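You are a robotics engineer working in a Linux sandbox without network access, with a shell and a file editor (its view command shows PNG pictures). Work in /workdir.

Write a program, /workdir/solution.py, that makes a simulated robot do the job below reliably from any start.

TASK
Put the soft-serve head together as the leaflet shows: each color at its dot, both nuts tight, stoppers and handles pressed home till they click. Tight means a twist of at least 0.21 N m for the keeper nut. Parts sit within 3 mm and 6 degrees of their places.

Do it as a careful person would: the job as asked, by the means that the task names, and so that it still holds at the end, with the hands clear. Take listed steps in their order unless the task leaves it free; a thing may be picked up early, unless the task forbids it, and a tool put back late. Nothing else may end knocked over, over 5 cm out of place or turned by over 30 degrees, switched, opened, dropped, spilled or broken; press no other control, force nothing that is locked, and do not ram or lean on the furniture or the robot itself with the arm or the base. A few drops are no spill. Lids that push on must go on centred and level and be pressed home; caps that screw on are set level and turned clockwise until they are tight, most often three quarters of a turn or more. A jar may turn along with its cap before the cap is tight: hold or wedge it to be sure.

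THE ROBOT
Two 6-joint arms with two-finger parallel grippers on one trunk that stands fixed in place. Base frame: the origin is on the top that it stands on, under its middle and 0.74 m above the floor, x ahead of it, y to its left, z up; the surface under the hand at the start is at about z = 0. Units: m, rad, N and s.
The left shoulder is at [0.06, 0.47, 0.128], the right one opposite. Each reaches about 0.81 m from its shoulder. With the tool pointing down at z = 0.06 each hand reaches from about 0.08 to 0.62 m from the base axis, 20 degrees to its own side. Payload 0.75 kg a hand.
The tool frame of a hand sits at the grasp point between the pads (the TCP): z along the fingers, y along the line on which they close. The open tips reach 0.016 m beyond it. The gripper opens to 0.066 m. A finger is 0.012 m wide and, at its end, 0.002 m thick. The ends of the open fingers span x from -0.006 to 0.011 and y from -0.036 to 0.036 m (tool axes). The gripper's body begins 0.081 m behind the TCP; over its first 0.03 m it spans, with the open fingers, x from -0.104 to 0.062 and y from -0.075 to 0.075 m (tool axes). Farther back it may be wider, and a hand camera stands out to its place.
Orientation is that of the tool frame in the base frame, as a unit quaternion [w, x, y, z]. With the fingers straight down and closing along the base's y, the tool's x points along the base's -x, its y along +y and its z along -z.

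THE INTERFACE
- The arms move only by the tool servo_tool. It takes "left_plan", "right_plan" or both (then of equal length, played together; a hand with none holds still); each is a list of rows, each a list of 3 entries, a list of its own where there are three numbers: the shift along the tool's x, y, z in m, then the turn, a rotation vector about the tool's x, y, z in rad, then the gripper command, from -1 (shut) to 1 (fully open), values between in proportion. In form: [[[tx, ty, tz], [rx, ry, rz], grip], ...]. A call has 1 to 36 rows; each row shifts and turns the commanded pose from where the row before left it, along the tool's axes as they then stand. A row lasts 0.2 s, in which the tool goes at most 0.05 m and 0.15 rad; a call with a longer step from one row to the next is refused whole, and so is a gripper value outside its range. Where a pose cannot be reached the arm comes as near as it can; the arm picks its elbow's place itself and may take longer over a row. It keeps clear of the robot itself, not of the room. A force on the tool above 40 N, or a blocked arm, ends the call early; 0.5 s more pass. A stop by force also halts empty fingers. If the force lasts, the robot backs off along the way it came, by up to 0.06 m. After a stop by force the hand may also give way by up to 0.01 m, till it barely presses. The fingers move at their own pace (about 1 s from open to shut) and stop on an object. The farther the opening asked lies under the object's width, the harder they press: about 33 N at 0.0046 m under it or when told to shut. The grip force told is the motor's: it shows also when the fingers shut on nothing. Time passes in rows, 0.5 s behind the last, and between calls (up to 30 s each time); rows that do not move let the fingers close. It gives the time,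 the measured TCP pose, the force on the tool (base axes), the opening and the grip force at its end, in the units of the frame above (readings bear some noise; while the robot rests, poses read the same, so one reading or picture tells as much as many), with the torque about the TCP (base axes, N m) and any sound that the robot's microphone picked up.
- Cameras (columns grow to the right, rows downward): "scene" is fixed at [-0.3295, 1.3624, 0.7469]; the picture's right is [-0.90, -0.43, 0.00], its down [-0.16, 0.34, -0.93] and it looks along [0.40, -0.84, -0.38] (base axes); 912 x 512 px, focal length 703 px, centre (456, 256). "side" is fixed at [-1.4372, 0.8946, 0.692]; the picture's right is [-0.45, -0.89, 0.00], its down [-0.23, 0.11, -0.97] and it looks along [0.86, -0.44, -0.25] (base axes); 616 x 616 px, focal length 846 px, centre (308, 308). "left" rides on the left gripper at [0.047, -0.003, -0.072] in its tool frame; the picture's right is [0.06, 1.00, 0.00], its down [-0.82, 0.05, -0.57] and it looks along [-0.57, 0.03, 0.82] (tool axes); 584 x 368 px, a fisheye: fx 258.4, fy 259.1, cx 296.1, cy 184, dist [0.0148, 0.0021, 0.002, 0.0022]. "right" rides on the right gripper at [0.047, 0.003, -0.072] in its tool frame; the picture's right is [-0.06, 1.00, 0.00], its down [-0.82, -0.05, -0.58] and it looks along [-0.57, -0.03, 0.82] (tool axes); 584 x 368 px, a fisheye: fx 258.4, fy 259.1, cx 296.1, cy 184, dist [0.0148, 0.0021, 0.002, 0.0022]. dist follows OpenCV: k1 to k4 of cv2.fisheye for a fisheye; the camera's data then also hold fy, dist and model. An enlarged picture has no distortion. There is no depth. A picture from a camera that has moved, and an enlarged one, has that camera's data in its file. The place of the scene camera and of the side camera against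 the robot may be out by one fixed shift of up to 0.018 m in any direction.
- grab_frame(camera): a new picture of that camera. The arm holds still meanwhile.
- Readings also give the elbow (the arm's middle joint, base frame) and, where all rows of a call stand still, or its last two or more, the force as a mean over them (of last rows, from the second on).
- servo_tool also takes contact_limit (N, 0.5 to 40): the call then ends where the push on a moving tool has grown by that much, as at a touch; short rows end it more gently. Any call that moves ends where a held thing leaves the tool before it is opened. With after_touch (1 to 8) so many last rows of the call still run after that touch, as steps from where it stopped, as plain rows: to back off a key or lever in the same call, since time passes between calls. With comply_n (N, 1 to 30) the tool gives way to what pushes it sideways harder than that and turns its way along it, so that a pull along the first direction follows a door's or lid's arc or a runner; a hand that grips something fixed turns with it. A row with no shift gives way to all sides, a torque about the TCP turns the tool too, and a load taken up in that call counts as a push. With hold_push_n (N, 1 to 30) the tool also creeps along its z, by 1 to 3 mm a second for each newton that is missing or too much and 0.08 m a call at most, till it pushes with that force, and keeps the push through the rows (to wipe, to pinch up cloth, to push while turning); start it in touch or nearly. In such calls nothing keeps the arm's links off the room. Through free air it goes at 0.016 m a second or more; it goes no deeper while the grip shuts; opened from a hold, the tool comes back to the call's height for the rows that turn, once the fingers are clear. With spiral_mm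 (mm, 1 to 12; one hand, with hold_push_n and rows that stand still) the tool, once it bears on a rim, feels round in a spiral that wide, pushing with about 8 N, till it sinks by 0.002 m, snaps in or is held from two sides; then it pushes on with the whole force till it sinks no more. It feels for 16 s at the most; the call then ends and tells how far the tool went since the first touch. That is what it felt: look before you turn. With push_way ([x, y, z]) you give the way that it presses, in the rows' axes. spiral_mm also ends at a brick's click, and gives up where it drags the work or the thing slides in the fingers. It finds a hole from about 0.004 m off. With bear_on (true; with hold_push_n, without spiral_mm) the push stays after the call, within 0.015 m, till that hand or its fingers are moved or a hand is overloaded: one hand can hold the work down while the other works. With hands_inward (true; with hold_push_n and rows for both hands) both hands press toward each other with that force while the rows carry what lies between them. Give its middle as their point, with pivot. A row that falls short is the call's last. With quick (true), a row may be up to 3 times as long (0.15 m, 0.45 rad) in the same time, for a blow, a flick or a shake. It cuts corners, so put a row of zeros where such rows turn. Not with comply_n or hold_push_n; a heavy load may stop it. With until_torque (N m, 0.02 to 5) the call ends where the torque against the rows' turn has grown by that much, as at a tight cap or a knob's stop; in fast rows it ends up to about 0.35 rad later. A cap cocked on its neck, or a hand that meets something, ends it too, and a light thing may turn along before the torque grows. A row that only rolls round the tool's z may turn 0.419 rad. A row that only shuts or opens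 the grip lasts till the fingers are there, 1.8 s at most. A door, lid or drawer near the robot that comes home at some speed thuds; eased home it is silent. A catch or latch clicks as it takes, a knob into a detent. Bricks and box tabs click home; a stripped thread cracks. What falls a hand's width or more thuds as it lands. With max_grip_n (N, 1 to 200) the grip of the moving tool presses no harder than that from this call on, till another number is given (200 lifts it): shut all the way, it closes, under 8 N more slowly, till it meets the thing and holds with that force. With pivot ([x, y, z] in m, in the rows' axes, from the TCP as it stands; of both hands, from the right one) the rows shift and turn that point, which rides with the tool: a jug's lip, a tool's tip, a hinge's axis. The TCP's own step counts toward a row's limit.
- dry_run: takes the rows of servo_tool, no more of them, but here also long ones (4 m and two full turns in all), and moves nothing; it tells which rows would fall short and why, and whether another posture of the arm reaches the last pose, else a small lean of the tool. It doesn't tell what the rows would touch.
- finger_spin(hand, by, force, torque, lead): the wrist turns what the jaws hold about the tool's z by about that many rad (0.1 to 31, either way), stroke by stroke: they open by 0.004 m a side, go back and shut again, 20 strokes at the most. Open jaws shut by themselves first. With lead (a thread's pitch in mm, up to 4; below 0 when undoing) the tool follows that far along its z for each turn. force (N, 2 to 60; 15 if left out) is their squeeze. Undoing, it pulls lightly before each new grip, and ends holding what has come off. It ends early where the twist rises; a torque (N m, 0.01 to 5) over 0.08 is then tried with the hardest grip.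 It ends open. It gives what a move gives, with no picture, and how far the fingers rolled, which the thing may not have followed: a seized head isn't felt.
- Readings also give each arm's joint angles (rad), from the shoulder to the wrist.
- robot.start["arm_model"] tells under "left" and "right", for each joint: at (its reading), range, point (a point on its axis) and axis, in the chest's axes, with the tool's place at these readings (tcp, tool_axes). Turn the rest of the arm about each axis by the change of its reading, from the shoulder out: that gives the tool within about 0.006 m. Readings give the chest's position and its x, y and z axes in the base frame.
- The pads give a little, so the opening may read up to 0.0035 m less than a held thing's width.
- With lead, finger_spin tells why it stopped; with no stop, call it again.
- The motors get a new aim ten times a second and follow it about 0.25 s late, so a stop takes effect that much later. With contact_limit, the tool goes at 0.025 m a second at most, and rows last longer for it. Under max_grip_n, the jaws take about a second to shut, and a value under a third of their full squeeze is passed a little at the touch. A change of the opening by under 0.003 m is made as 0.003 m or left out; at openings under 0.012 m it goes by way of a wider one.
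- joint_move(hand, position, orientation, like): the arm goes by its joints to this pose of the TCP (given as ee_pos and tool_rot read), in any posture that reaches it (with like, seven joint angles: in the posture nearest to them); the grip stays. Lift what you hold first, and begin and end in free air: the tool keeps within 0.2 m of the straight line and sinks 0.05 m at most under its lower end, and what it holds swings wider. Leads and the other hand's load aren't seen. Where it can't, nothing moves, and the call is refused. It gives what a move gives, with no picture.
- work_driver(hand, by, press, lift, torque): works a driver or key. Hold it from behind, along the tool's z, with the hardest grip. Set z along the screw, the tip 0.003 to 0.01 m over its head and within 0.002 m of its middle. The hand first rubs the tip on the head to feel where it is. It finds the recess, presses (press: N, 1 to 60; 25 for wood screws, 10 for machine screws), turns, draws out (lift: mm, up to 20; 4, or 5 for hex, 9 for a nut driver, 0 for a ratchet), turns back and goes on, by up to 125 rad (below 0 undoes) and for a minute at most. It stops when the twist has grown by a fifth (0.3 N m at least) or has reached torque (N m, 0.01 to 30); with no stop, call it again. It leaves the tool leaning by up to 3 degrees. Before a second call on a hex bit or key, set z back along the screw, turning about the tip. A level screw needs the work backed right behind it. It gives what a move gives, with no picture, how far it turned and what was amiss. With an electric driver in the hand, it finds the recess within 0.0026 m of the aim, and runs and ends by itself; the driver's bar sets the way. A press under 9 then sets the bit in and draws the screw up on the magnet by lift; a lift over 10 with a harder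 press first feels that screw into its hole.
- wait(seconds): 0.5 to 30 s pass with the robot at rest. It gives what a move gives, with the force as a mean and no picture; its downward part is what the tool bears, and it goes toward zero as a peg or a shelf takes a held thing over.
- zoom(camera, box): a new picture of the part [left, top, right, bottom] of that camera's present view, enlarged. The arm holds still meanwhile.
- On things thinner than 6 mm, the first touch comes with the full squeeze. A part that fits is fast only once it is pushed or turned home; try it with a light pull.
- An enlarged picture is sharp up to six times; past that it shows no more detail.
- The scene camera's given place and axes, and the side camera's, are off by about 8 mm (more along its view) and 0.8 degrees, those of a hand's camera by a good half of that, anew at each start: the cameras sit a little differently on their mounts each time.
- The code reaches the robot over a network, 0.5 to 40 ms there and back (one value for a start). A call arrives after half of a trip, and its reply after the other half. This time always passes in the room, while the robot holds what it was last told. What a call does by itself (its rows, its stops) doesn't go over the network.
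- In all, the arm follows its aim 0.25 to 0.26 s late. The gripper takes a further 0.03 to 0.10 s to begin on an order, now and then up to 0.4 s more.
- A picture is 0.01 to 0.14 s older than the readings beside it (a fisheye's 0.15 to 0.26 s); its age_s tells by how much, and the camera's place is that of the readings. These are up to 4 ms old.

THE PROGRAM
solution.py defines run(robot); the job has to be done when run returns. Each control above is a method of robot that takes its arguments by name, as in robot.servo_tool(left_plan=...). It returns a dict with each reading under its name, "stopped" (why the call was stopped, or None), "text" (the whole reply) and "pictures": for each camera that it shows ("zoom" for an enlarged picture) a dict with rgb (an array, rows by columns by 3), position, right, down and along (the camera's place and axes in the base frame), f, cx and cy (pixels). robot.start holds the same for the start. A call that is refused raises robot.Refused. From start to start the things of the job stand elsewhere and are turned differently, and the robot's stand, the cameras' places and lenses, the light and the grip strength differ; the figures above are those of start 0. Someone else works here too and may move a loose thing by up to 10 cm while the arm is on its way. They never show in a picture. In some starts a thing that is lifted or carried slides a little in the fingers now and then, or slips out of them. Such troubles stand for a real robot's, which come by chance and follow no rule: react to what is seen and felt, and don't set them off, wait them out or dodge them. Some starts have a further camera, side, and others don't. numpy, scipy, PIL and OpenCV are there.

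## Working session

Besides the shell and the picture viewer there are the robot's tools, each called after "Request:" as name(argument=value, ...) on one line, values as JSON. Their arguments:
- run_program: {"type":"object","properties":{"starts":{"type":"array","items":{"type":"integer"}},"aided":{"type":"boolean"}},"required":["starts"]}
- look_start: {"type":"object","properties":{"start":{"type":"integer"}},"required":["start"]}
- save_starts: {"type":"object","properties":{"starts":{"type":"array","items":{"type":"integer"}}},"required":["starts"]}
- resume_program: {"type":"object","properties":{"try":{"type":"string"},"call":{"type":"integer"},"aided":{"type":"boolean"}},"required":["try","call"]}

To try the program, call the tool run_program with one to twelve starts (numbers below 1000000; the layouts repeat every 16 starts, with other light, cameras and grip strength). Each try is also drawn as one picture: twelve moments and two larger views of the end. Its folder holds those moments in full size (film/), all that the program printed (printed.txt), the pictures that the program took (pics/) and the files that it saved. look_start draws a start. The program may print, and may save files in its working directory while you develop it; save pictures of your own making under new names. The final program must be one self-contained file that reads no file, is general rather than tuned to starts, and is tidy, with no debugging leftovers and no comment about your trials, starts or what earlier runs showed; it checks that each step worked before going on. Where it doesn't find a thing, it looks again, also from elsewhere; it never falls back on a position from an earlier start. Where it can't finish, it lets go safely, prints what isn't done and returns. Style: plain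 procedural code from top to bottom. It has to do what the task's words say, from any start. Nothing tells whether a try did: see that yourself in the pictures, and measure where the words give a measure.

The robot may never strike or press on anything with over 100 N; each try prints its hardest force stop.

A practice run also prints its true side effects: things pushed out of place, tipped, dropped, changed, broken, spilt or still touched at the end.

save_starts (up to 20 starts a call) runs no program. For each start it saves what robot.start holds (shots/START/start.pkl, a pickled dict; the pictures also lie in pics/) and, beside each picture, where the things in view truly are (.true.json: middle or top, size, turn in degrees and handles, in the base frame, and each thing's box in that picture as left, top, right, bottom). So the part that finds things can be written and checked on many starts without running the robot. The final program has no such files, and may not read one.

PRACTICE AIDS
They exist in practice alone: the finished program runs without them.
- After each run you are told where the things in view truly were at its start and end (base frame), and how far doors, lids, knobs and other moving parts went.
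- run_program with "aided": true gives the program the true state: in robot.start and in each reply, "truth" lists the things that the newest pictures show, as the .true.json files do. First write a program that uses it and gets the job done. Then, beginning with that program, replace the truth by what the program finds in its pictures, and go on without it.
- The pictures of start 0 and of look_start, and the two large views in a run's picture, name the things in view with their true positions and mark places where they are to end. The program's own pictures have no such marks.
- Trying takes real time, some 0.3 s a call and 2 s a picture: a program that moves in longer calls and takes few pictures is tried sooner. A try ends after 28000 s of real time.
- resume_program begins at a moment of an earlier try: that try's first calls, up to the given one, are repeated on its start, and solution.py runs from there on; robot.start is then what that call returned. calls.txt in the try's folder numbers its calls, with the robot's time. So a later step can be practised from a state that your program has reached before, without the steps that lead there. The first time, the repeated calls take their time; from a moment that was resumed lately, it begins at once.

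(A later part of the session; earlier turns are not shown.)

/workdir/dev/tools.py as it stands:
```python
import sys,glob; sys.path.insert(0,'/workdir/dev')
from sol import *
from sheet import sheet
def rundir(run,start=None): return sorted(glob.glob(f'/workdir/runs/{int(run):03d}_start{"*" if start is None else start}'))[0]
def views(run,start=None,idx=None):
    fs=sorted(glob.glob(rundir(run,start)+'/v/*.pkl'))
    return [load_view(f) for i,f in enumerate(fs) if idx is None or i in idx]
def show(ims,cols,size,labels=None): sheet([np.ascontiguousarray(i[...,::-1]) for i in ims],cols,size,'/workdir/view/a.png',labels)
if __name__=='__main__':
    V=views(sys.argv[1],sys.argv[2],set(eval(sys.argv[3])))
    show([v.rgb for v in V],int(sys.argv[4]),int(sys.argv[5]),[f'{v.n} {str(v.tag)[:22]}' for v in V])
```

Request:
run_program(starts=[80,81,82,83,84,85,86,87,88,89,90,91], aided=false)

```text
start 80: the program ran to its end; ended at 1456 s after 859 calls; force stops 0; side effects: none; picture: runs/025_start80/film.png
truly, at the start (base frame, m): chocolate draw valve middle [0.435, 0.255, 0.072], turned -87.0 degrees; return spring middle [0.074, 0.112, 0.015], turned 5.0 degrees; twist draw valve middle [0.43, 0.367, 0.072], turned -87.0 degrees; return spring middle [0.466, 0.158, 0.015], turned -120.0 degrees; vanilla draw valve middle [0.433, 0.311, 0.072], turned -87.0 degrees; return spring middle [0.24, 0.253, 0.015], turned -50.0 degrees; keeper bar middle [0.23, 0.008, 0.018], turned -63.0 degrees; chocolate draw handle middle [0.447, -0.299, 0.012], turned -32.0 degrees; twist draw handle middle [0.331, -0.457, 0.012], turned -95.0 degrees; vanilla draw handle middle [0.292, -0.173, 0.02], turned 0.0 degrees; prime stopper middle [0.212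, -0.12, 0.009], turned -102.0 degrees; keeper nut middle [0.278, -0.269, 0.018], turned 151.0 degrees; prime stopper middle [0.271, -0.222, 0.017], turned 59.0 degrees; keeper nut middle [0.413, -0.392, 0.01], turned 25.0 degrees; handle board middle [0.284, -0.246, 0.015], turned -84.0 degrees; bar rest middle [0.23, 0.008, 0.007], turned -63.0 degrees
truly, at the end (base frame, m): chocolate draw valve middle [0.33, 0.048, 0.114], turned -117.0 degrees; return spring middle [0.329, 0.047, 0.127], turned 38.0 degrees; twist draw valve middle [0.33, 0.0, 0.114], turned -130.0 degrees; return spring middle [0.33, -0.049, 0.127], turned -8.0 degrees; vanilla draw valve middle [0.33, -0.048, 0.114], turned -129.0 degrees; return spring middle [0.331, 0.0, 0.127], turned 50.0 degrees; keeper bar middle [0.33, -0.001, 0.146], turned 90.0 degrees; chocolate draw handle middle [0.33, 0.048, 0.198], turned 166.0 degrees; twist draw handle middle [0.33, 0.0, 0.198], turned -115.0 degrees; vanilla draw handle middle [0.33, -0.048, 0.198], turned 175.0 degrees; prime stopper middle [0.378, 0.062, 0.1], turned 42.0 degrees; keeper nut middle [0.33, 0.098, 0.16], turned -159.0 degrees; prime stopper middle [0.378, -0.062, 0.1], turned -56.0 degrees; keeper nut middle [0.33, -0.098, 0.16], turned 48.0 degrees; valve board middle [0.391, 0.309, 0.014], turned -87.0 degrees; handle board middle [0.284, -0.246, 0.015], turned -84.0 degrees
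The head is assembled.

start 81: the program ran to its end; ended at 1582 s after 952 calls; force stops 0; side effects: none; picture: runs/025_start81/film.png
truly, at the start (base frame, m): chocolate draw valve middle [0.406, 0.276, 0.072], turned -113.0 degrees; return spring middle [0.179, 0.292, 0.015], turned 133.0 degrees; twist draw valve middle [0.45, 0.379, 0.072], turned -113.0 degrees; return spring middle [0.112, 0.265, 0.015], turned -80.0 degrees; vanilla draw valve middle [0.428, 0.327, 0.072], turned -113.0 degrees; return spring middle [0.448, 0.066, 0.015], turned 76.0 degrees; keeper bar middle [0.19, 0.145, 0.018], turned -87.0 degrees; chocolate draw handle middle [0.443, -0.242, 0.02], turned -55.0 degrees; twist draw handle middle [0.521, -0.28, 0.012], turned 39.0 degrees; vanilla draw handle middle [0.389, -0.054, 0.012], turned -79.0 degrees; prime stopper middle [0.234, -0.022, 0.009], turned -91.0 degrees; keeper nut middle [0.342, -0.225, 0.018], turned -102.0 degrees; prime stopper middle [0.244, -0.189, 0.009], turned -153.0 degrees; keeper nut middle [0.216, -0.26, 0.01], turned 144.0 degrees; valve board middle [0.39, 0.344, 0.014], turned -113.0 degrees; bar rest middle [0.19, 0.145, 0.007], turned -87.0 degrees
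truly, at the end (base frame, m): chocolate draw valve middle [0.33, 0.148, 0.114], turned -131.0 degrees; return spring middle [0.331, 0.1, 0.127], turned 126.0 degrees; twist draw valve middle [0.33, 0.1, 0.114], turned -155.0 degrees; return spring middle [0.331, 0.148, 0.127], turned -63.0 degrees; vanilla draw valve middle [0.33, 0.052, 0.114], turned -161.0 degrees; return spring middle [0.329, 0.052, 0.127], turned 147.0 degrees; keeper bar middle [0.33, 0.1, 0.146], turned 90.0 degrees; chocolate draw handle middle [0.33, 0.148, 0.198], turned 144.0 degrees; twist draw handle middle [0.33, 0.1, 0.198], turned 170.0 degrees; vanilla draw handle middle [0.33, 0.052, 0.198], turned -165.0 degrees; prime stopper middle [0.378, 0.162, 0.1], turned 45.0 degrees; keeper nut middle [0.33, 0.198, 0.16], turned -34.0 degrees; prime stopper middle [0.378, 0.038, 0.1], turned -48.0 degrees; keeper nut middle [0.33, 0.002, 0.16], turned -101.0 degrees; valve board middle [0.39, 0.344, 0.014], turned -113.0 degrees
Setback with the brown handle: stopped in row 5 (right hand): the held thing left the tool; the commanded pose is now the measured one
Setback with the blue handle: the part is no longer where it was
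Setback with the yellow handle: the part was not gripped
The head is assembled.

start 82: the program ran to its end; ended at 1337 s after 811 calls; force stops 0; side effects: none; picture: runs/025_start82/film.png
truly, at the start (base frame, m): chocolate draw valve middle [0.359, 0.222, 0.072], turned -102.0 degrees; return spring middle [0.215, 0.447, 0.015], turned 1.0 degrees; twist draw valve middle [0.382, 0.332, 0.072], turned -102.0 degrees; return spring middle [0.153, 0.201, 0.015], turned -156.0 degrees; vanilla draw valve middle [0.37, 0.277, 0.072], turned -102.0 degrees; return spring middle [0.165, 0.247, 0.015], turned 3.0 degrees; keeper bar middle [0.175, 0.029, 0.018], turned -70.0 degrees; chocolate draw handle middle [0.332, -0.225, 0.042], turned -90.0 degrees; twist draw handle middle [0.24, -0.404, 0.012], turned -94.0 degrees; vanilla draw handle middle [0.291, -0.192, 0.02], turned -133.0 degrees; prime stopper middle [0.085, -0.091, 0.009], turned 43.0 degrees; keeper nut middle [0.115, -0.229, 0.01], turned -141.0 degrees; prime stopper middle [0.152, -0.132, 0.009], turned -118.0 degrees; keeper nut middle [0.342, -0.378, 0.01], turned 28.0 degrees; handle board middle [0.29, -0.225, 0.015], turned -90.0 degrees; soft-serve head leaflet middle [0.516, -0.075, 0.133], turned -98.0 degrees
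truly, at the end (base frame, m): chocolate draw valve middle [0.28, 0.098, 0.114], turned -120.0 degrees; return spring middle [0.28, 0.099, 0.127], turned 3.0 degrees; twist draw valve middle [0.28, 0.05, 0.114], turned -141.0 degrees; return spring middle [0.281, 0.003, 0.127], turned -90.0 degrees; vanilla draw valve middle [0.28, 0.003, 0.114], turned -141.0 degrees; return spring middle [0.281, 0.051, 0.127], turned 13.0 degrees; keeper bar middle [0.28, 0.051, 0.146], turned -90.0 degrees; chocolate draw handle middle [0.28, 0.098, 0.198], turned 161.0 degrees; twist draw handle middle [0.28, 0.05, 0.198], turned -124.0 degrees; vanilla draw handle middle [0.28, 0.003, 0.198], turned -71.0 degrees; prime stopper middle [0.328, -0.012, 0.1], turned -32.0 degrees; keeper nut middle [0.28, 0.148, 0.16], turned 172.0 degrees; prime stopper middle [0.328, 0.112, 0.1], turned -67.0 degrees; keeper nut middle [0.28, -0.048, 0.16], turned 15.0 degrees; valve board middle [0.329, 0.286, 0.014], turned -102.0 degrees; handle board middle [0.289, -0.226, 0.015], turned -90.0 degrees
Setback with the coil spring: the arm fell short
Setback with the coil spring: the arm fell short
The head is assembled.

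start 83: the program ran to its end; ended at 1580 s after 918 calls; force stops 0; side effects: none; picture: runs/025_start83/film.png
truly, at the start (base frame, m): chocolate draw valve middle [0.4, 0.223, 0.072], turned -92.0 degrees; return spring middle [0.289, 0.412, 0.015], turned -28.0 degrees; twist draw valve middle [0.404, 0.335, 0.072], turned -92.0 degrees; return spring middle [0.249, 0.07, 0.015], turned -135.0 degrees; vanilla draw valve middle [0.402, 0.279, 0.072], turned -92.0 degrees; return spring middle [0.282, -0.072, 0.017], turned 104.0 degrees; keeper bar middle [0.184, 0.04, 0.018], turned -89.0 degrees; chocolate draw handle middle [0.376, -0.31, 0.02], turned -175.0 degrees; twist draw handle middle [0.427, -0.402, 0.019], turned 27.0 degrees; vanilla draw handle middle [0.362, -0.176, 0.012], turned -115.0 degrees; prime stopper middle [0.22, -0.137, 0.009], turned 34.0 degrees; keeper nut middle [0.128, -0.212, 0.01], turned -167.0 degrees; prime stopper middle [0.21, -0.203, 0.009], turned 48.0 degrees; keeper nut middle [0.258, -0.302, 0.01], turned -3.0 degrees; valve board middle [0.36, 0.281, 0.014], turned -92.0 degrees; bar rest middle [0.184, 0.04, 0.007], turned -89.0 degrees
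truly, at the end (base frame, m): chocolate draw valve middle [0.33, 0.048, 0.114], turned -110.0 degrees; return spring middle [0.33, 0.048, 0.127], turned -65.0 degrees; twist draw valve middle [0.33, 0.0, 0.114], turned -132.0 degrees; return spring middle [0.33, 0.001, 0.127], turned -63.0 degrees; vanilla draw valve middle [0.33, -0.048, 0.114], turned -93.0 degrees; return spring middle [0.329, -0.047, 0.127], turned -137.0 degrees; keeper bar middle [0.329, -0.001, 0.146], turned -90.0 degrees; chocolate draw handle middle [0.33, 0.048, 0.198], turned -95.0 degrees; twist draw handle middle [0.33, 0.0, 0.198], turned -14.0 degrees; vanilla draw handle middle [0.33, -0.048, 0.198], turned 165.0 degrees; prime stopper middle [0.378, 0.062, 0.1], turned -56.0 degrees; keeper nut middle [0.33, 0.098, 0.16], turned 84.0 degrees; prime stopper middle [0.378, -0.062, 0.1], turned -23.0 degrees; keeper nut middle [0.33, -0.098, 0.16], turned -21.0 degrees; handle board middle [0.388, -0.3, 0.015], turned -99.0 degrees; valve board middle [0.36, 0.281, 0.014], turned -92.0 degrees
Setback with the coil spring: stopped in row 8 (left hand): the held thing left the tool; the commanded pose is now the measured one
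Setback with the metal bar: stopped in row 4 (right hand): the held thing left the tool; the commanded pose is now the measured one
The head is assembled.

start 84: the program ran to its end; ended at 1410 s after 872 calls; force stops 0; side effects: none; picture: runs/025_start84/film.png
truly, at the start (base frame, m): chocolate draw valve middle [0.301, 0.205, 0.072], turned -89.0 degrees; return spring middle [0.305, 0.427, 0.015], turned 142.0 degrees; twist draw valve middle [0.3, 0.317, 0.072], turned -89.0 degrees; return spring middle [0.421, 0.175, 0.015], turned -95.0 degrees; vanilla draw valve middle [0.3, 0.261, 0.072], turned -89.0 degrees; return spring middle [0.462, -0.037, 0.015], turned -4.0 degrees; keeper bar middle [0.211, 0.041, 0.018], turned -94.0 degrees; chocolate draw handle middle [0.468, -0.123, 0.012], turned 79.0 degrees; twist draw handle middle [0.294, -0.31, 0.02], turned -26.0 degrees; vanilla draw handle middle [0.274, -0.229, 0.02], turned -81.0 degrees; prime stopper middle [0.24, -0.113, 0.009], turned 56.0 degrees; keeper nut middle [0.227, -0.331, 0.018], turned -91.0 degrees; prime stopper middle [0.191, -0.238, 0.017], turned -58.0 degrees; keeper nut middle [0.226, -0.383, 0.018], turned -91.0 degrees; valve board middle [0.258, 0.26, 0.014], turned -89.0 degrees; bar rest middle [0.211, 0.041, 0.007], turned -94.0 degrees
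truly, at the end (base frame, m): chocolate draw valve middle [0.33, 0.047, 0.114], turned -98.0 degrees; return spring middle [0.33, 0.046, 0.127], turned 138.0 degrees; twist draw valve middle [0.33, 0.0, 0.114], turned -118.0 degrees; return spring middle [0.329, 0.0, 0.127], turned -41.0 degrees; vanilla draw valve middle [0.33, -0.048, 0.114], turned -77.0 degrees; return spring middle [0.33, -0.047, 0.127], turned 13.0 degrees; keeper bar middle [0.33, -0.001, 0.146], turned -90.0 degrees; chocolate draw handle middle [0.33, 0.047, 0.198], turned -106.0 degrees; twist draw handle middle [0.33, 0.0, 0.198], turned -74.0 degrees; vanilla draw handle middle [0.33, -0.048, 0.198], turned -135.0 degrees; prime stopper middle [0.378, 0.062, 0.1], turned -65.0 degrees; keeper nut middle [0.33, 0.098, 0.16], turned 101.0 degrees; prime stopper middle [0.378, -0.062, 0.1], turned -79.0 degrees; keeper nut middle [0.33, -0.098, 0.16], turned -86.0 degrees; handle board middle [0.266, -0.314, 0.015], turned -91.0 degrees; valve board middle [0.258, 0.26, 0.014], turned -89.0 degrees
The head is assembled.

start 85: the program ran to its end; ended at 1370 s after 862 calls; force stops 0; side effects: none; picture: runs/025_start85/film.png
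truly, at the start (base frame, m): chocolate draw valve middle [0.403, 0.314, 0.072], turned -77.0 degrees; return spring middle [0.331, 0.557, 0.015], turned -12.0 degrees; twist draw valve middle [0.378, 0.423, 0.072], turned -77.0 degrees; return spring middle [0.11, 0.296, 0.015], turned -37.0 degrees; vanilla draw valve middle [0.391, 0.369, 0.072], turned -77.0 degrees; return spring middle [0.272, 0.137, 0.015], turned -124.0 degrees; keeper bar middle [0.182, 0.069, 0.018], turned -93.0 degrees; chocolate draw handle middle [0.398, -0.231, 0.02], turned -100.0 degrees; twist draw handle middle [0.386, -0.327, 0.016], turned -159.0 degrees; vanilla draw handle middle [0.402, -0.138, 0.02], turned -80.0 degrees; prime stopper middle [0.367, -0.06, 0.009], turned 90.0 degrees; keeper nut middle [0.349, -0.274, 0.018], turned 142.0 degrees; prime stopper middle [0.304, -0.228, 0.017], turned -166.0 degrees; keeper nut middle [0.087, -0.264, 0.01], turned -20.0 degrees; valve board middle [0.35, 0.359, 0.014], turned -77.0 degrees; bar rest middle [0.182, 0.069, 0.007], turned -93.0 degrees
truly, at the end (base frame, m): chocolate draw valve middle [0.33, 0.148, 0.114], turned -106.0 degrees; return spring middle [0.33, 0.148, 0.127], turned -80.0 degrees; twist draw valve middle [0.33, 0.1, 0.114], turned -119.0 degrees; return spring middle [0.331, 0.1, 0.127], turned -32.0 degrees; vanilla draw valve middle [0.33, 0.052, 0.114], turned -120.0 degrees; return spring middle [0.331, 0.053, 0.127], turned -121.0 degrees; keeper bar middle [0.329, 0.1, 0.146], turned 90.0 degrees; chocolate draw handle middle [0.33, 0.148, 0.198], turned -165.0 degrees; twist draw handle middle [0.33, 0.1, 0.198], turned -75.0 degrees; vanilla draw handle middle [0.33, 0.052, 0.198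], turned -135.0 degrees; prime stopper middle [0.378, 0.162, 0.1], turned 70.0 degrees; keeper nut middle [0.33, 0.198, 0.16], turned -152.0 degrees; prime stopper middle [0.378, 0.038, 0.1], turned -84.0 degrees; keeper nut middle [0.33, 0.002, 0.16], turned 79.0 degrees; valve board middle [0.35, 0.359, 0.014], turned -77.0 degrees
The head is assembled.

start 86: the program ran to its end; ended at 1320 s after 805 calls; force stops 0; side effects: none; picture: runs/025_start86/film.png
truly, at the start (base frame, m): chocolate draw valve middle [0.353, 0.301, 0.072], turned -90.0 degrees; return spring middle [0.405, 0.203, 0.015], turned 152.0 degrees; twist draw valve middle [0.352, 0.413, 0.072], turned -90.0 degrees; return spring middle [0.247, 0.244, 0.011], turned -175.0 degrees; vanilla draw valve middle [0.352, 0.357, 0.072], turned -90.0 degrees; return spring middle [0.234, -0.029, 0.017], turned -83.0 degrees; keeper bar middle [0.145, -0.005, 0.018], turned -118.0 degrees; chocolate draw handle middle [0.363, -0.185, 0.042], turned -90.0 degrees; twist draw handle middle [0.362, -0.245, 0.042], turned -90.0 degrees; vanilla draw handle middle [0.363, -0.125, 0.042], turned -90.0 degrees; prime stopper middle [0.184, -0.22, 0.009], turned 155.0 degrees; keeper nut middle [0.053, -0.171, 0.01], turned -100.0 degrees; prime stopper middle [0.119, -0.178, 0.009], turned 148.0 degrees; keeper nut middle [0.407, -0.355, 0.01], turned 158.0 degrees; handle board middle [0.321, -0.185, 0.015], turned -90.0 degrees; bar rest middle [0.145, -0.005, 0.007], turned -118.0 degrees
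truly, at the end (base frame, m): chocolate draw valve middle [0.28, 0.098, 0.114], turned -114.0 degrees; return spring middle [0.28, 0.051, 0.127], turned 101.0 degrees; twist draw valve middle [0.28, 0.05, 0.114], turned -139.0 degrees; return spring middle [0.28, 0.099, 0.127], turned 68.0 degrees; vanilla draw valve middle [0.28, 0.003, 0.114], turned -139.0 degrees; return spring middle [0.28, 0.003, 0.127], turned 36.0 degrees; keeper bar middle [0.279, 0.051, 0.146], turned -90.0 degrees; chocolate draw handle middle [0.28, 0.098, 0.198], turned 170.0 degrees; twist draw handle middle [0.28, 0.05, 0.198], turned 159.0 degrees; vanilla draw handle middle [0.28, 0.003, 0.198], turned -60.0 degrees; prime stopper middle [0.328, -0.012, 0.1], turned -37.0 degrees; keeper nut middle [0.28, 0.148, 0.16], turned -161.0 degrees; prime stopper middle [0.328, 0.112, 0.1], turned -73.0 degrees; keeper nut middle [0.28, -0.048, 0.16], turned -166.0 degrees; valve board middle [0.31, 0.357, 0.014], turned -90.0 degrees
The head is assembled.

start 87: the program ran to its end; ended at 1270 s after 784 calls; force stops 0; side effects: none; picture: runs/025_start87/film.png
truly, at the start (base frame, m): chocolate draw valve middle [0.309, 0.229, 0.072], turned -89.0 degrees; return spring middle [0.391, 0.188, 0.015], turned 26.0 degrees; twist draw valve middle [0.307, 0.341, 0.072], turned -89.0 degrees; return spring middle [0.188, 0.256, 0.023], turned 32.0 degrees; vanilla draw valve middle [0.308, 0.285, 0.072], turned -89.0 degrees; return spring middle [0.211, 0.122, 0.015], turned 140.0 degrees; keeper bar middle [0.185, -0.022, 0.018], turned -98.0 degrees; chocolate draw handle middle [0.472, -0.211, 0.012], turned -7.0 degrees; twist draw handle middle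 [0.327, -0.415, 0.016], turned 175.0 degrees; vanilla draw handle middle [0.4, -0.216, 0.019], turned -79.0 degrees; prime stopper middle [0.29, -0.152, 0.009], turned 30.0 degrees; keeper nut middle [0.3, -0.358, 0.018], turned 101.0 degrees; prime stopper middle [0.308, -0.266, 0.017], turned -134.0 degrees; keeper nut middle [0.244, -0.388, 0.018], turned 117.0 degrees; bar rest middle [0.185, -0.022, 0.007], turned -98.0 degrees; valve board middle [0.266, 0.284, 0.014], turned -89.0 degrees
truly, at the end (base frame, m): chocolate draw valve middle [0.33, 0.048, 0.114], turned -101.0 degrees; return spring middle [0.33, 0.0, 0.127], turned 107.0 degrees; twist draw valve middle [0.33, 0.0, 0.114], turned -128.0 degrees; return spring middle [0.33, 0.048, 0.127], turned 24.0 degrees; vanilla draw valve middle [0.33, -0.048, 0.114], turned -87.0 degrees; return spring middle [0.33, -0.048, 0.127], turned 126.0 degrees; keeper bar middle [0.329, 0.0, 0.146], turned -90.0 degrees; chocolate draw handle middle [0.33, 0.048, 0.198], turned -164.0 degrees; twist draw handle middle [0.33, 0.0, 0.198], turned -145.0 degrees; vanilla draw handle middle [0.33, -0.048, 0.198], turned -144.0 degrees; prime stopper middle [0.378, 0.062, 0.1], turned -80.0 degrees; keeper nut middle [0.33, 0.098, 0.16], turned 101.0 degrees; prime stopper middle [0.378, -0.062, 0.1], turned -27.0 degrees; keeper nut middle [0.33, -0.098, 0.16], turned 139.0 degrees; handle board middle [0.313, -0.299, 0.015], turned -90.0 degrees; valve board middle [0.266, 0.284, 0.014], turned -89.0 degrees
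The head is assembled.

start 88: the program ran to its end; ended at 1338 s after 787 calls; force stops 0; side effects: none; picture: runs/025_start88/film.png
truly, at the start (base frame, m): chocolate draw valve middle [0.295, 0.193, 0.072], turned -120.0 degrees; return spring middle [0.342, 0.11, 0.015], turned -25.0 degrees; twist draw valve middle [0.351, 0.289, 0.072], turned -120.0 degrees; return spring middle [0.214, 0.031, 0.011], turned -97.0 degrees; vanilla draw valve middle [0.323, 0.241, 0.072], turned -120.0 degrees; return spring middle [0.067, -0.102, 0.015], turned 166.0 degrees; keeper bar middle [0.17, -0.07, 0.018], turned -86.0 degrees; chocolate draw handle middle [0.35, -0.37, 0.02], turned -4.0 degrees; twist draw handle middle [0.382, -0.432, 0.02], turned 126.0 degrees; vanilla draw handle middle [0.299, -0.197, 0.014], turned -40.0 degrees; prime stopper middle [0.09, -0.165, 0.009], turned -80.0 degrees; keeper nut middle [0.13, -0.277, 0.014], turned 91.0 degrees; prime stopper middle [0.177, -0.237, 0.009], turned 144.0 degrees; keeper nut middle [0.03, -0.257, 0.01], turned 96.0 degrees; handle board middle [0.334, -0.347, 0.015], turned -79.0 degrees; valve board middle [0.287, 0.262, 0.014], turned -120.0 degrees
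truly, at the end (base frame, m): chocolate draw valve middle [0.28, -0.002, 0.114], turned -132.0 degrees; return spring middle [0.28, -0.049, 0.127], turned -25.0 degrees; twist draw valve middle [0.28, -0.05, 0.114], turned -161.0 degrees; return spring middle [0.279, -0.097, 0.127], turned -86.0 degrees; vanilla draw valve middle [0.28, -0.098, 0.114], turned -176.0 degrees; return spring middle [0.281, -0.001, 0.127], turned -137.0 degrees; keeper bar middle [0.28, -0.049, 0.146], turned -90.0 degrees; chocolate draw handle middle [0.28, -0.002, 0.198], turned 31.0 degrees; twist draw handle middle [0.28, -0.05, 0.198], turned -162.0 degrees; vanilla draw handle middle [0.28, -0.098, 0.198], turned -90.0 degrees; prime stopper middle [0.328, -0.112, 0.1], turned -16.0 degrees; keeper nut middle [0.28, 0.048, 0.16], turned 96.0 degrees; prime stopper middle [0.328, 0.012, 0.1], turned -36.0 degrees; keeper nut middle [0.28, -0.148, 0.16], turned 55.0 degrees; handle board middle [0.332, -0.349, 0.015], turned -78.0 degrees; valve board middle [0.286, 0.262, 0.014], turned -120.0 degrees
Setback with the brown handle: the part is no longer where it was
The head is assembled.

start 89: the program ran to its end; ended at 1311 s after 804 calls; force stops 0; side effects: none; picture: runs/025_start89/film.png
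truly, at the start (base frame, m): chocolate draw valve middle [0.35, 0.127, 0.072], turned -105.0 degrees; return spring middle [0.422, 0.345, 0.015], turned -59.0 degrees; twist draw valve middle [0.378, 0.236, 0.072], turned -105.0 degrees; return spring middle [0.286, 0.14, 0.023], turned 148.0 degrees; vanilla draw valve middle [0.364, 0.182, 0.072], turned -105.0 degrees; return spring middle [0.497, 0.264, 0.015], turned -153.0 degrees; keeper bar middle [0.194, -0.095, 0.018], turned -99.0 degrees; chocolate draw handle middle [0.339, -0.352, 0.02], turned 83.0 degrees; twist draw handle middle [0.43, -0.395, 0.02], turned 163.0 degrees; vanilla draw handle middle [0.446, -0.301, 0.019], turned -103.0 degrees; prime stopper middle [0.277, -0.184, 0.009], turned 100.0 degrees; keeper nut middle [0.274, -0.326, 0.018], turned 12.0 degrees; prime stopper middle [0.233, -0.269, 0.009], turned -14.0 degrees; keeper nut middle [0.124, -0.31, 0.01], turned 25.0 degrees; handle board middle [0.358, -0.328, 0.015], turned -90.0 degrees; bar rest middle [0.194, -0.095, 0.007], turned -99.0 degrees
truly, at the end (base frame, m): chocolate draw valve middle [0.33, -0.002, 0.114], turned -123.0 degrees; return spring middle [0.33, -0.003, 0.127], turned -79.0 degrees; twist draw valve middle [0.33, -0.05, 0.114], turned -101.0 degrees; return spring middle [0.331, -0.098, 0.127], turned -65.0 degrees; vanilla draw valve middle [0.33, -0.098, 0.114], turned -14.0 degrees; return spring middle [0.329, -0.05, 0.127], turned -25.0 degrees; keeper bar middle [0.33, -0.049, 0.146], turned -90.0 degrees; chocolate draw handle middle [0.33, -0.002, 0.198], turned -135.0 degrees; twist draw handle middle [0.33, -0.05, 0.198], turned -85.0 degrees; vanilla draw handle middle [0.33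, -0.098, 0.198], turned -163.0 degrees; prime stopper middle [0.378, 0.012, 0.1], turned -51.0 degrees; keeper nut middle [0.33, 0.048, 0.16], turned 79.0 degrees; prime stopper middle [0.378, -0.112, 0.1], turned -177.0 degrees; keeper nut middle [0.33, -0.148, 0.16], turned -1.0 degrees; handle board middle [0.358, -0.328, 0.015], turned -90.0 degrees
The head is assembled.

start 90: the program ran to its end; ended at 1511 s after 893 calls; force stops 0; side effects: none; picture: runs/025_start90/film.png
truly, at the start (base frame, m): chocolate draw valve middle [0.272, 0.187, 0.072], turned -96.0 degrees; return spring middle [0.233, 0.22, 0.023], turned -11.0 degrees; twist draw valve middle [0.283, 0.298, 0.072], turned -96.0 degrees; return spring middle [0.211, -0.061, 0.011], turned 80.0 degrees; vanilla draw valve middle [0.277, 0.243, 0.072], turned -96.0 degrees; return spring middle [0.39, 0.137, 0.015], turned 153.0 degrees; keeper bar middle [0.138, -0.047, 0.018], turned -96.0 degrees; chocolate draw handle middle [0.383, -0.33, 0.015], turned 151.0 degrees; twist draw handle middle [0.319, -0.425, 0.02], turned 23.0 degrees; vanilla draw handle middle [0.281, -0.25, 0.018], turned 170.0 degrees; prime stopper middle [0.167, -0.287, 0.009], turned -102.0 degrees; keeper nut middle [0.266, -0.371, 0.018], turned -106.0 degrees; prime stopper middle [0.232, -0.319, 0.017], turned 17.0 degrees; keeper nut middle [0.281, -0.496, 0.013], turned -64.0 degrees; handle board middle [0.282, -0.368, 0.015], turned -61.0 degrees; valve board middle [0.236, 0.247, 0.014], turned -96.0 degrees
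truly, at the end (base frame, m): chocolate draw valve middle [0.28, -0.001, 0.114], turned -108.0 degrees; return spring middle [0.28, -0.001, 0.127], turned -155.0 degrees; twist draw valve middle [0.28, -0.05, 0.114], turned -124.0 degrees; return spring middle [0.281, -0.098, 0.127], turned -147.0 degrees; vanilla draw valve middle [0.28, -0.098, 0.114], turned 8.0 degrees; return spring middle [0.281, -0.05, 0.127], turned -147.0 degrees; keeper bar middle [0.28, -0.051, 0.146], turned -90.0 degrees; chocolate draw handle middle [0.28, -0.001, 0.198], turned 114.0 degrees; twist draw handle middle [0.28, -0.05, 0.198], turned -102.0 degrees; vanilla draw handle middle [0.28, -0.098, 0.198], turned 137.0 degrees; prime stopper middle [0.328, 0.012, 0.1], turned 126.0 degrees; keeper nut middle [0.28, 0.048, 0.16], turned -158.0 degrees; prime stopper middle [0.328, -0.112, 0.1], turned -43.0 degrees; keeper nut middle [0.28, -0.148, 0.16], turned 29.0 degrees; handle board middle [0.282, -0.368, 0.015], turned -61.0 degrees; valve board middle [0.236, 0.247, 0.014], turned -96.0 degrees
Setback with the red stopper: the part was not gripped
The head is assembled.

start 91: the program ran to its end; ended at 1518 s after 908 calls; force stops 0; side effects: none; picture: runs/025_start91/film.png
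truly, at the start (base frame, m): chocolate draw valve middle [0.313, 0.234, 0.072], turned -83.0 degrees; return spring middle [0.267, 0.163, 0.011], turned -5.0 degrees; twist draw valve middle [0.3, 0.345, 0.072], turned -83.0 degrees; return spring middle [0.421, 0.047, 0.015], turned -164.0 degrees; vanilla draw valve middle [0.307, 0.29, 0.072], turned -83.0 degrees; return spring middle [0.162, 0.272, 0.011], turned -83.0 degrees; keeper bar middle [0.158, -0.015, 0.018], turned -90.0 degrees; chocolate draw handle middle [0.409, -0.161, 0.012], turned -29.0 degrees; twist draw handle middle [0.414, -0.36, 0.012], turned 144.0 degrees; vanilla draw handle middle [0.347, -0.149, 0.012], turned -50.0 degrees; prime stopper middle [0.266, -0.156, 0.009], turned -126.0 degrees; keeper nut middle [0.267, -0.34, 0.018], turned -147.0 degrees; prime stopper middle [0.221, -0.24, 0.017], turned -98.0 degrees; keeper nut middle [0.242, -0.398, 0.018], turned -71.0 degrees; bar rest middle [0.158, -0.015, 0.007], turned -90.0 degrees; valve board middle [0.265, 0.285, 0.014], turned -83.0 degrees
truly, at the end (base frame, m): chocolate draw valve middle [0.28, 0.048, 0.114], turned -105.0 degrees; return spring middle [0.281, -0.001, 0.127], turned 8.0 degrees; twist draw valve middle [0.281, 0.0, 0.114], turned -125.0 degrees; return spring middle [0.279, -0.048, 0.127], turned -109.0 degrees; vanilla draw valve middle [0.28, -0.048, 0.114], turned -117.0 degrees; return spring middle [0.28, 0.049, 0.127], turned 172.0 degrees; keeper bar middle [0.28, 0.0, 0.146], turned -90.0 degrees; chocolate draw handle middle [0.28, 0.048, 0.198], turned -42.0 degrees; twist draw handle middle [0.281, 0.0, 0.198], turned -40.0 degrees; vanilla draw handle middle [0.28, -0.048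, 0.198], turned 155.0 degrees; prime stopper middle [0.328, 0.062, 0.1], turned -156.0 degrees; keeper nut middle [0.28, 0.098, 0.16], turned 136.0 degrees; prime stopper middle [0.328, -0.062, 0.1], turned -47.0 degrees; keeper nut middle [0.28, -0.098, 0.16], turned -54.0 degrees; handle board middle [0.256, -0.316, 0.015], turned -71.0 degrees; valve board middle [0.265, 0.285, 0.014], turned -83.0 degrees
Setback with the metal bar: stopped in row 6 (left hand): the held thing left the tool; the commanded pose is now the measured one
The head is assembled.
```

```bash
cd /workdir; cmp solution.py dev/final_v1.py && echo same; ls runs/025_start82; head -c 1200 runs/025_start82/calls.txt; echo; wc runs/025_start82/calls.txt; grep -c -i "snap" runs/025_start*/calls.txt; ls runs/025_start82/pics | wc -l; ls runs/025_start82/film
```

```text
same
calls.txt
film
film.png
pics
printed.txt
solution.py
1 2.0 s joint_move
2 4.1 s joint_move
3 7.1 s servo_tool
4 7.1 s zoom
5 11.1 s servo_tool
6 11.1 s zoom
7 13.9 s servo_tool
8 13.9 s zoom
9 18.6 s servo_tool
10 18.7 s zoom
11 21.2 s servo_tool
12 21.2 s zoom
13 23.3 s servo_tool
14 23.4 s zoom
15 27.8 s servo_tool
16 27.8 s zoom
17 31.1 s servo_tool
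18 31.1 s zoom
19 34.0 s servo_tool
20 37.3 s servo_tool
21 37.4 s zoom
22 41.3 s servo_tool
23 41.4 s zoom
24 44.3 s servo_tool
25 44.4 s zoom
26 49.2 s servo_tool
27 49.3 s zoom
28 51.8 s servo_tool
29 51.8 s zoom
30 53.9 s servo_tool
31 53.9 s zoom
32 58.4 s servo_tool
33 58.4 s zoom
34 61.6 s servo_tool
35 61.7 s zoom
36 64.4 s servo_tool
37 64.5 s zoom
38 66.5 s servo_tool
39 66.5 s zoom
40 68.7 s servo_tool
41 68.8 s zoom
42 70.6 s servo_tool
43 70.6 s zoom
44 72.6 s servo_tool
45 72.7 s zoom
46 74.3 s servo_tool
47 74.3 s zoom
48 77.1 s servo_tool
49 77.1 s zoom
50 80.2 s servo_tool
51 85.3 s servo_tool
52 85.4 s zoom
53 87.4 s servo_tool
54 87.4 s zoom
55 91.0 s servo_tool
56 91.1 s zoom
57 93.1 s servo_tool
58 93.1 s zoom
59 95.1 s servo_tool
60 95.2 s zoom
61 97.0 s servo_tool
62 97.0 s zoom
63 99.4 s servo_tool
64 99.4 s zoom
65 109.4 s servo_tool
66 109.5 s zoom
67 112.8 s 
  811  3244 17898 runs/025_start82/calls.txt
runs/025_start80/calls.txt:0
runs/025_start81/calls.txt:0
runs/025_start82/calls.txt:0
runs/025_start83/calls.txt:0
runs/025_start84/calls.txt:0
runs/025_start85/calls.txt:0
runs/025_start86/calls.txt:0
runs/025_start87/calls.txt:0
runs/025_start88/calls.txt:0
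runs/025_start89/calls.txt:0
runs/025_start90/calls.txt:0
runs/025_start91/calls.txt:0
270
00_0s.png
01_41s.png
02_85s.png
03_153s.png
04_228s.png
05_329s.png
06_457s.png
07_625s.png
08_810s.png
09_1012s.png
10_1196s.png
11_1337s.png
```

View /workdir/runs/025_start82/film.png

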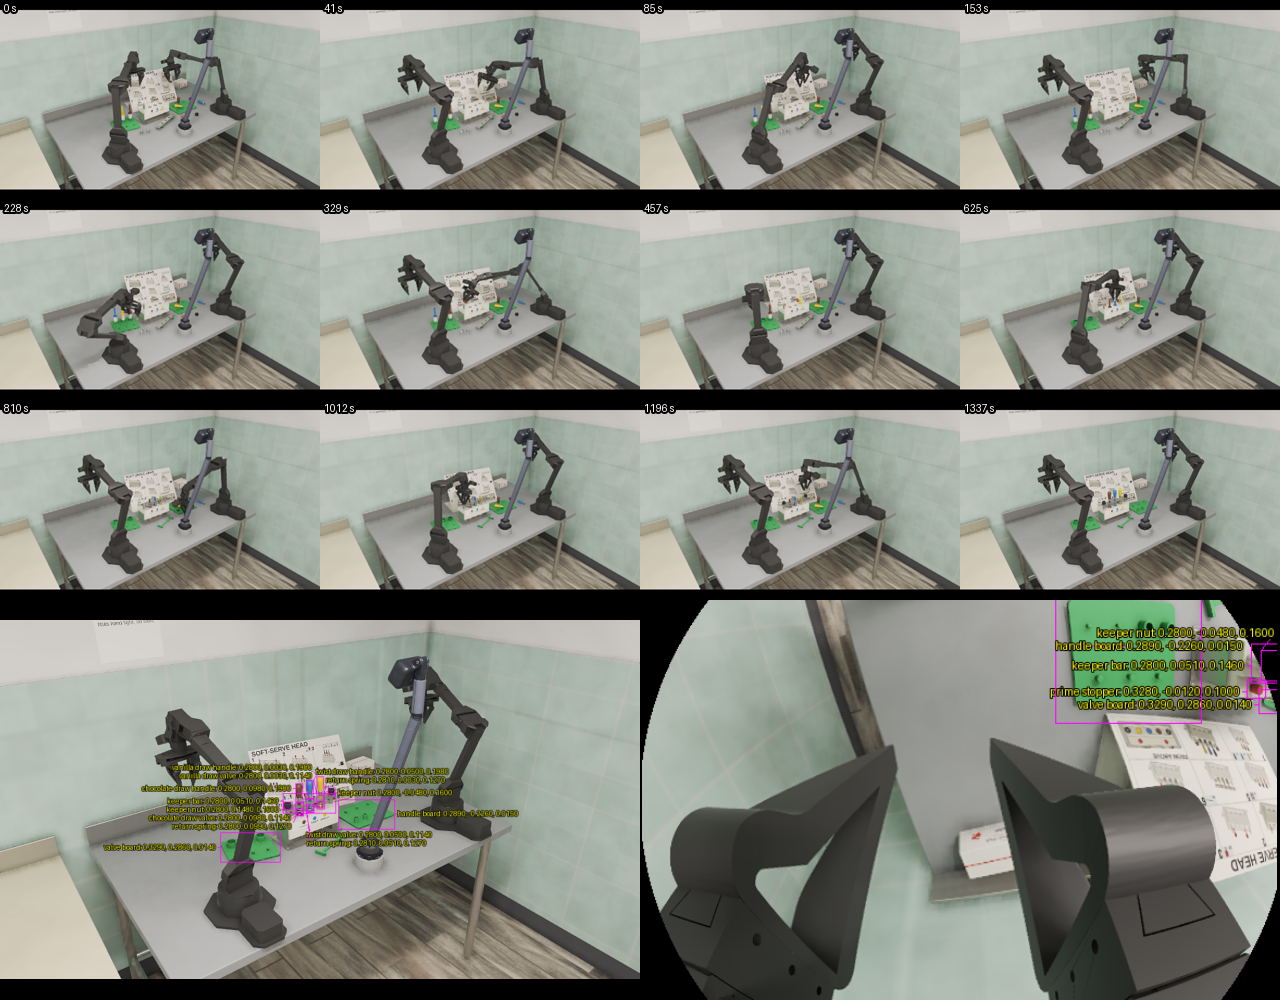

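```bash
cd /workdir; grep -n "body\|short\|reach" runs/024_start*/log.txt runs/023_start*/log.txt | cut -c1-330; echo; sed -n 118,140p runs/024_start66/log.txt | cut -c1-260; cat dev/rec.py
```

```text
runs/024_start66/log.txt:128:   [call 423 t=713.0] left hand out of reach, approached as far as the arm can: row 4 (row 4: the arm would meet the robot's body; short by 0.004 m and 0.0 rad)
runs/023_start48/log.txt:246:   [call 821 t=1387.1] right hand out of reach, approached as far as the arm can: row 4 (row 4: the arm would meet the robot's body; short by 0.003 m and 0.0 rad)
runs/023_start49/log.txt:124:   [call 409 t=634.0] left hand out of reach, approached as far as the arm can: row 16 (row 16: joint 2 at its end (1 is at the shoulder); short by 0.01 m and 0.052 rad)
runs/023_start49/log.txt:125:!! spring coil the arm fell short call 409

   hold 93 0.79 foot [ 0. -0. -0.] axis [0. 0. 0.] 0.0203 T[-5.1  1.5  0.2] tilt 2/1
   carry 0.0 [-1.1   0.43  1.28  0.01  1.42  0.06]
   hold 94 0.79 foot [ 0. -0.  0.] axis [ 0. -0.  0.] 0.0203 T[-6.9  1.5  0.7] tilt 1/1
   lower 3 [-0.7 -0.3 -5.7] [ 9.  4. -2.] [ 2.6 -6.2  1.3]
   sink 62.3/1.3 58.6/1.0 55.0/0.9 52.4/2.6 47.3/1.1 43.3/0.8 40.2/0.8 35.9/2.1 32.3/0.9 29.0/1.1 24.3/0.3 24.3/-1.3 22.8/0.5 19.0/0.9 15.7/1.1 14.0/1.3 9.3/1.2 5.9/1.1 2.4/0.9 0.6/6.6 0.4/10.3 [-0.2  0.2  0.4]
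   check spring [95] 0.59 [-1.  2.  9.] T[-6.8  2.5  8.5] tilt 0/0
   check spring [96, 97] 0.64 [ 0. -1. -1.] T[-5.8 -0.5 -1.5] tilt 0/0
-- checkpoint 7 after robot call 420
===== spring coil left ang 0 h 16 lean 1 cost 0.5 pick 0.5 end 0.0 at [211. 448.  15.] rest None call 322 t=705 cpu=151 real=1091
   last look 98 0.91 [  0.4   0.7   0.   12.2 -22.2  86.4] T[-4.2  1.5 -0.3] tilt 2/0
   [call 423 t=713.0] left hand out of reach, approached as far as the arm can: row 4 (row 4: the arm would meet the robot's body; short by 0.004 m and 0.0 rad)
   lower 4 [ 0.1 -0.2  0.1] [ 2. -3. -1.] [-0.9  0.2  1.8]
   grip 0.0208 0.022
   hold 99 0.86 foot [ 0. -0.  0.] axis [ 0.  0. -0.] 0.0208 T[-3.4  0.7 -0.1] tilt 2/1
   carry 0.0 [-1.05  0.3   1.48  0.01  1.37  0.05]
   hold 100 0.78 foot [ 0. -0.  0.] axis [-0. -0.  0.] 0.0208 T[-5.6 -0.4 -0.4] tilt 1/3
   lower 3 [ 0.6  0.2 -4.8] [ 6.  1. -1.] [ 2.3 -4.1  0.8]
   sink 63.2/0.8 59.8/1.6 56.2/1.8 52.5/1.1 49.4/0.5 46.3/1.1 42.3/0.7 39.3/0.8 36.5/1.5 33.0/0.2 29.8/1.2 26.3/1.8 24.0/1.7 21.6/1.2 18.6/1.3 16.7/1.2 12.5/1.5 8.9/1.8 5.0/1.8 1.0/1.1 0.1/3.8 [ 0.6 -0.8  0.1]
   check spring [101] 0.63 [-1.  2.  8.] T[-6.9  1.5  7.5] tilt 0/0
   check spring [102, 103] 0.63 [ 0.  0. -1.] T[-5.9 -0.5 -1.5] tilt 0/0
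-- checkpoint 8 after robot call 464
===== bar metal left ang 20 h 4 lean 20 cost 0.5 pick 0.4 end 0.1 at [170.  30.  18.] rest None call 360 t=760 cpu=155 real=1140
   last look 104 0.77 [ 0.6  0.2 -1.4 -9.4 15.9  1.3] T[-4.5  1.3 -1.4] tilt 1/0
import sys,pickle; sys.path.insert(0,'/workdir/dev')
import sol; from sol import *
from tools import rundir
d=rundir(int(sys.argv[1]),int(sys.argv[2])); a,b=int(sys.argv[3]),int(sys.argv[4])
for h,c,q,f,t,fn,ast,n,w in pickle.load(open(d+'/rec.pkl','rb')):
    if a<=n<=b: print(n,h[0],fn[:10],'cmd',(forward(h,c)[:3,3]*1000).round(1),'is',(forward(h,q)[:3,3]*1000).round(1),'q',q.round(2),'dq',(c-q).round(2),'F',f.round(0),int(ast))
```

```bash
cd /workdir/dev; python3 rec.py 24 66 421 430 | cut -c1-220; python3 rec.py 23 48 819 824 | cut -c1-220; sed -n 240,248p ../runs/023_start48/log.txt | cut -c1-200; awk '$1>=370 && $1<=470 {printf "%s:%s%s ", $1,$2,substr($4,1,1)}' ../runs/025_start82/calls.txt; ls ../runs/025_start82/pics | sed -n 170,200p | tr '\n' ' '
```

```text
421 l move_freel cmd [217.4 448.9  63.8] is [216.3 453.4  61.6] q [-0.13 -0.53  2.65  0.02  1.02 -0.75] dq [-0.03 -0.01 -0.    0.   -0.   -0.03] F [ 2. -1. -0.] 0
423 l lower_onto cmd [218.7 444.7  38. ] is [218.  450.   41.3] q [-0.14 -0.48  2.7   0.02  0.9  -0.77] dq [-0.04  0.01  0.01  0.01 -0.03 -0.05] F [0. 0. 1.] 1
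424 l lower_onto cmd [217.9 444.   28.8] is [217.2 449.3  32.1] q [-0.15 -0.45  2.72  0.02  0.85 -0.78] dq [-0.04  0.02  0.    0.01 -0.02 -0.05] F [-0.  0.  2.] 1
425 l lower_onto cmd [218.  443.9  24.1] is [217.2 449.8  26.6] q [-0.15 -0.42  2.72  0.02  0.83 -0.78] dq [-0.05  0.01  0.01  0.01 -0.02 -0.06] F [-1.  1.  2.] 1
426 l lower_onto cmd [218.1 443.3  22.2] is [217.8 449.   25. ] q [-0.16 -0.42  2.73  0.03  0.81 -0.79] dq [-0.04  0.01  0.01  0.01 -0.02 -0.05] F [1. 1. 2.] 1
427 l lower_onto cmd [217.6 443.6  21.1] is [217.4 449.   23.9] q [-0.16 -0.42  2.73  0.02  0.8  -0.79] dq [-0.04  0.01  0.    0.01 -0.02 -0.05] F [-1.  0.  2.] 1
428 l take cmd [217.6 443.6  21.1] is [216.7 449.3  23.4] q [-0.15 -0.42  2.73  0.02  0.8  -0.79] dq [-0.04  0.01  0.    0.01 -0.02 -0.05] F [-2.  0.  4.] 1
429 l rise cmd [218.7 444.   76. ] is [215.  450.3  74.6] q [-0.15 -0.57  2.62  0.02  1.08 -0.78] dq [-0.04 -0.   -0.    0.01 -0.02 -0.05] F [ 1. -0. -2.] 1
819 r move_freel cmd [ 305.1 -452.6   59.9] is [ 302.7 -451.9   57.4] q [ 0.29 -0.4   2.65 -0.49  0.59 -2.19] dq [-0.01 -0.01 -0.    0.   -0.01 -0.01] F [ 2.  1. -0.] 0
821 r lower_onto cmd [ 307.8 -454.9   33.8] is [ 306.3 -454.4   37.9] q [ 0.27 -0.33  2.69 -0.6   0.48 -2.07] dq [-0.    0.02  0.01 -0.04 -0.03  0.05] F [0. 1. 1.] 1
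822 r lower_onto cmd [ 306.5 -454.5   24.1] is [ 306.6 -454.7   36.5] q [ 0.28 -0.32  2.69 -0.61  0.47 -2.06] dq [ 0.    0.05  0.02 -0.1  -0.05  0.11] F [0. 2. 2.] 1
823 r lower_onto cmd [ 304.3 -453.3   15. ] is [ 306.3 -454.8   36.2] q [ 0.27 -0.32  2.69 -0.61  0.47 -2.06] dq [ 0.01  0.08  0.03 -0.16 -0.08  0.19] F [0. 0. 2.] 1
824 r lower_onto cmd [ 301.6 -451.5    6. ] is [ 306.1 -454.8   36. ] q [ 0.28 -0.32  2.69 -0.62  0.47 -2.06] dq [ 0.02  0.12  0.04 -0.22 -0.11  0.26] F [-1.  0.  2.] 1
   [call 814 t=1374.2] heard: snap
   press -0.0/0.0/7,2 0.3/0.2/12,1 0.4/0.2/14,1 0.5/0.3/18,2 1.0/0.5/18,1 True
   check handle [143] 0.29 [ 1.  1. -3.] T[ 4.4  1.3 -3. ] tilt 0/0
-- checkpoint 12 after robot call 818
===== handle blue right ang 60 lean 27 cost 1.8 pick 1.1 end 0.8 at [ 337. -457.   12.] rest None call 674 t=1378 cpu=217 real=1594
   last look 144 0.93 [-0.6 -0.4 -0.6 -5.1  0.3 -3.9] T[ 5.5 -0.1 -0.8] tilt 87/87
   [call 821 t=1387.1] right hand out of reach, approached as far as the arm can: row 4 (row 4: the arm would meet the robot's body; short by 0.003 m and 0.0 rad)
   lower 9 [ 0.5 -0.8 16.4] [ 3. -3. -1.] [0.1 0.4 3.5]
   grip 0.0359 0.026
370:590.0s 371:590.7s 372:591.5s 373:592.2s 374:593.1s 375:595.7s 376:595.7z 377:602.3s 378:602.4z 379:603.8s 380:605.4s 381:606.5s 382:607.5s 383:608.4s 384:610.3s 385:610.4z 386:613.2s 387:613.2z 388:614.1s 389:615.7s 390:616.4s 391:617.6s 392:618.8s 393:619.9s 394:621.1s 395:622.2s 396:623.4s 397:624.5s 398:625.7s 399:626.8s 400:628.0s 401:629.1s 402:630.2s 403:631.4s 404:632.7s 405:633.9s 406:635.0s 407:636.2s 408:636.9s 409:637.9s 410:640.4s 411:640.4z 412:642.7s 413:642.8z 414:646.0s 415:646.0z 416:651.9s 417:651.9z 418:653.1s 419:655.7s 420:657.4s 421:659.2s 422:660.7s 423:662.3s 424:663.8s 425:664.8s 426:666.7s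 427:669.3j 428:675.3s 429:675.3z 430:676.8s 431:678.9s 432:680.9s 433:682.6s 434:684.4s 435:685.3s 436:687.3s 437:690.0j 438:692.1s 439:692.2z 440:693.7s 441:695.6s 442:696.8s 443:697.7s 444:698.6s 445:700.6s 446:700.6z 447:703.8s 448:703.9z 449:704.8s 450:706.1s 451:706.9s 452:707.6s 453:708.8s 454:709.9s 455:711.0s 456:712.2s 457:713.3s 458:714.5s 459:715.6s 460:716.8s 461:718.0s 462:719.2s 463:720.3s 464:721.5s 465:722.6s 466:723.8s 467:724.9s 468:726.0s 469:727.2s 470:728.3s 332_zoom.png 342_zoom.json 342_zoom.png 344_zoom.json 344_zoom.png 374_zoom.json 374_zoom.png 376_zoom.json 376_zoom.png 383_zoom.json 383_zoom.png 386_zoom.json 386_zoom.png 419_zoom.json 419_zoom.png 421_zoom.json 421_zoom.png 428_zoom.json 428_zoom.png 430_zoom.json 430_zoom.png 455_zoom.json 455_zoom.png 457_zoom.json 457_zoom.png 459_zoom.json 459_zoom.png 461_zoom.json 461_zoom.png 474_zoom.json 474_zoom.png 
```

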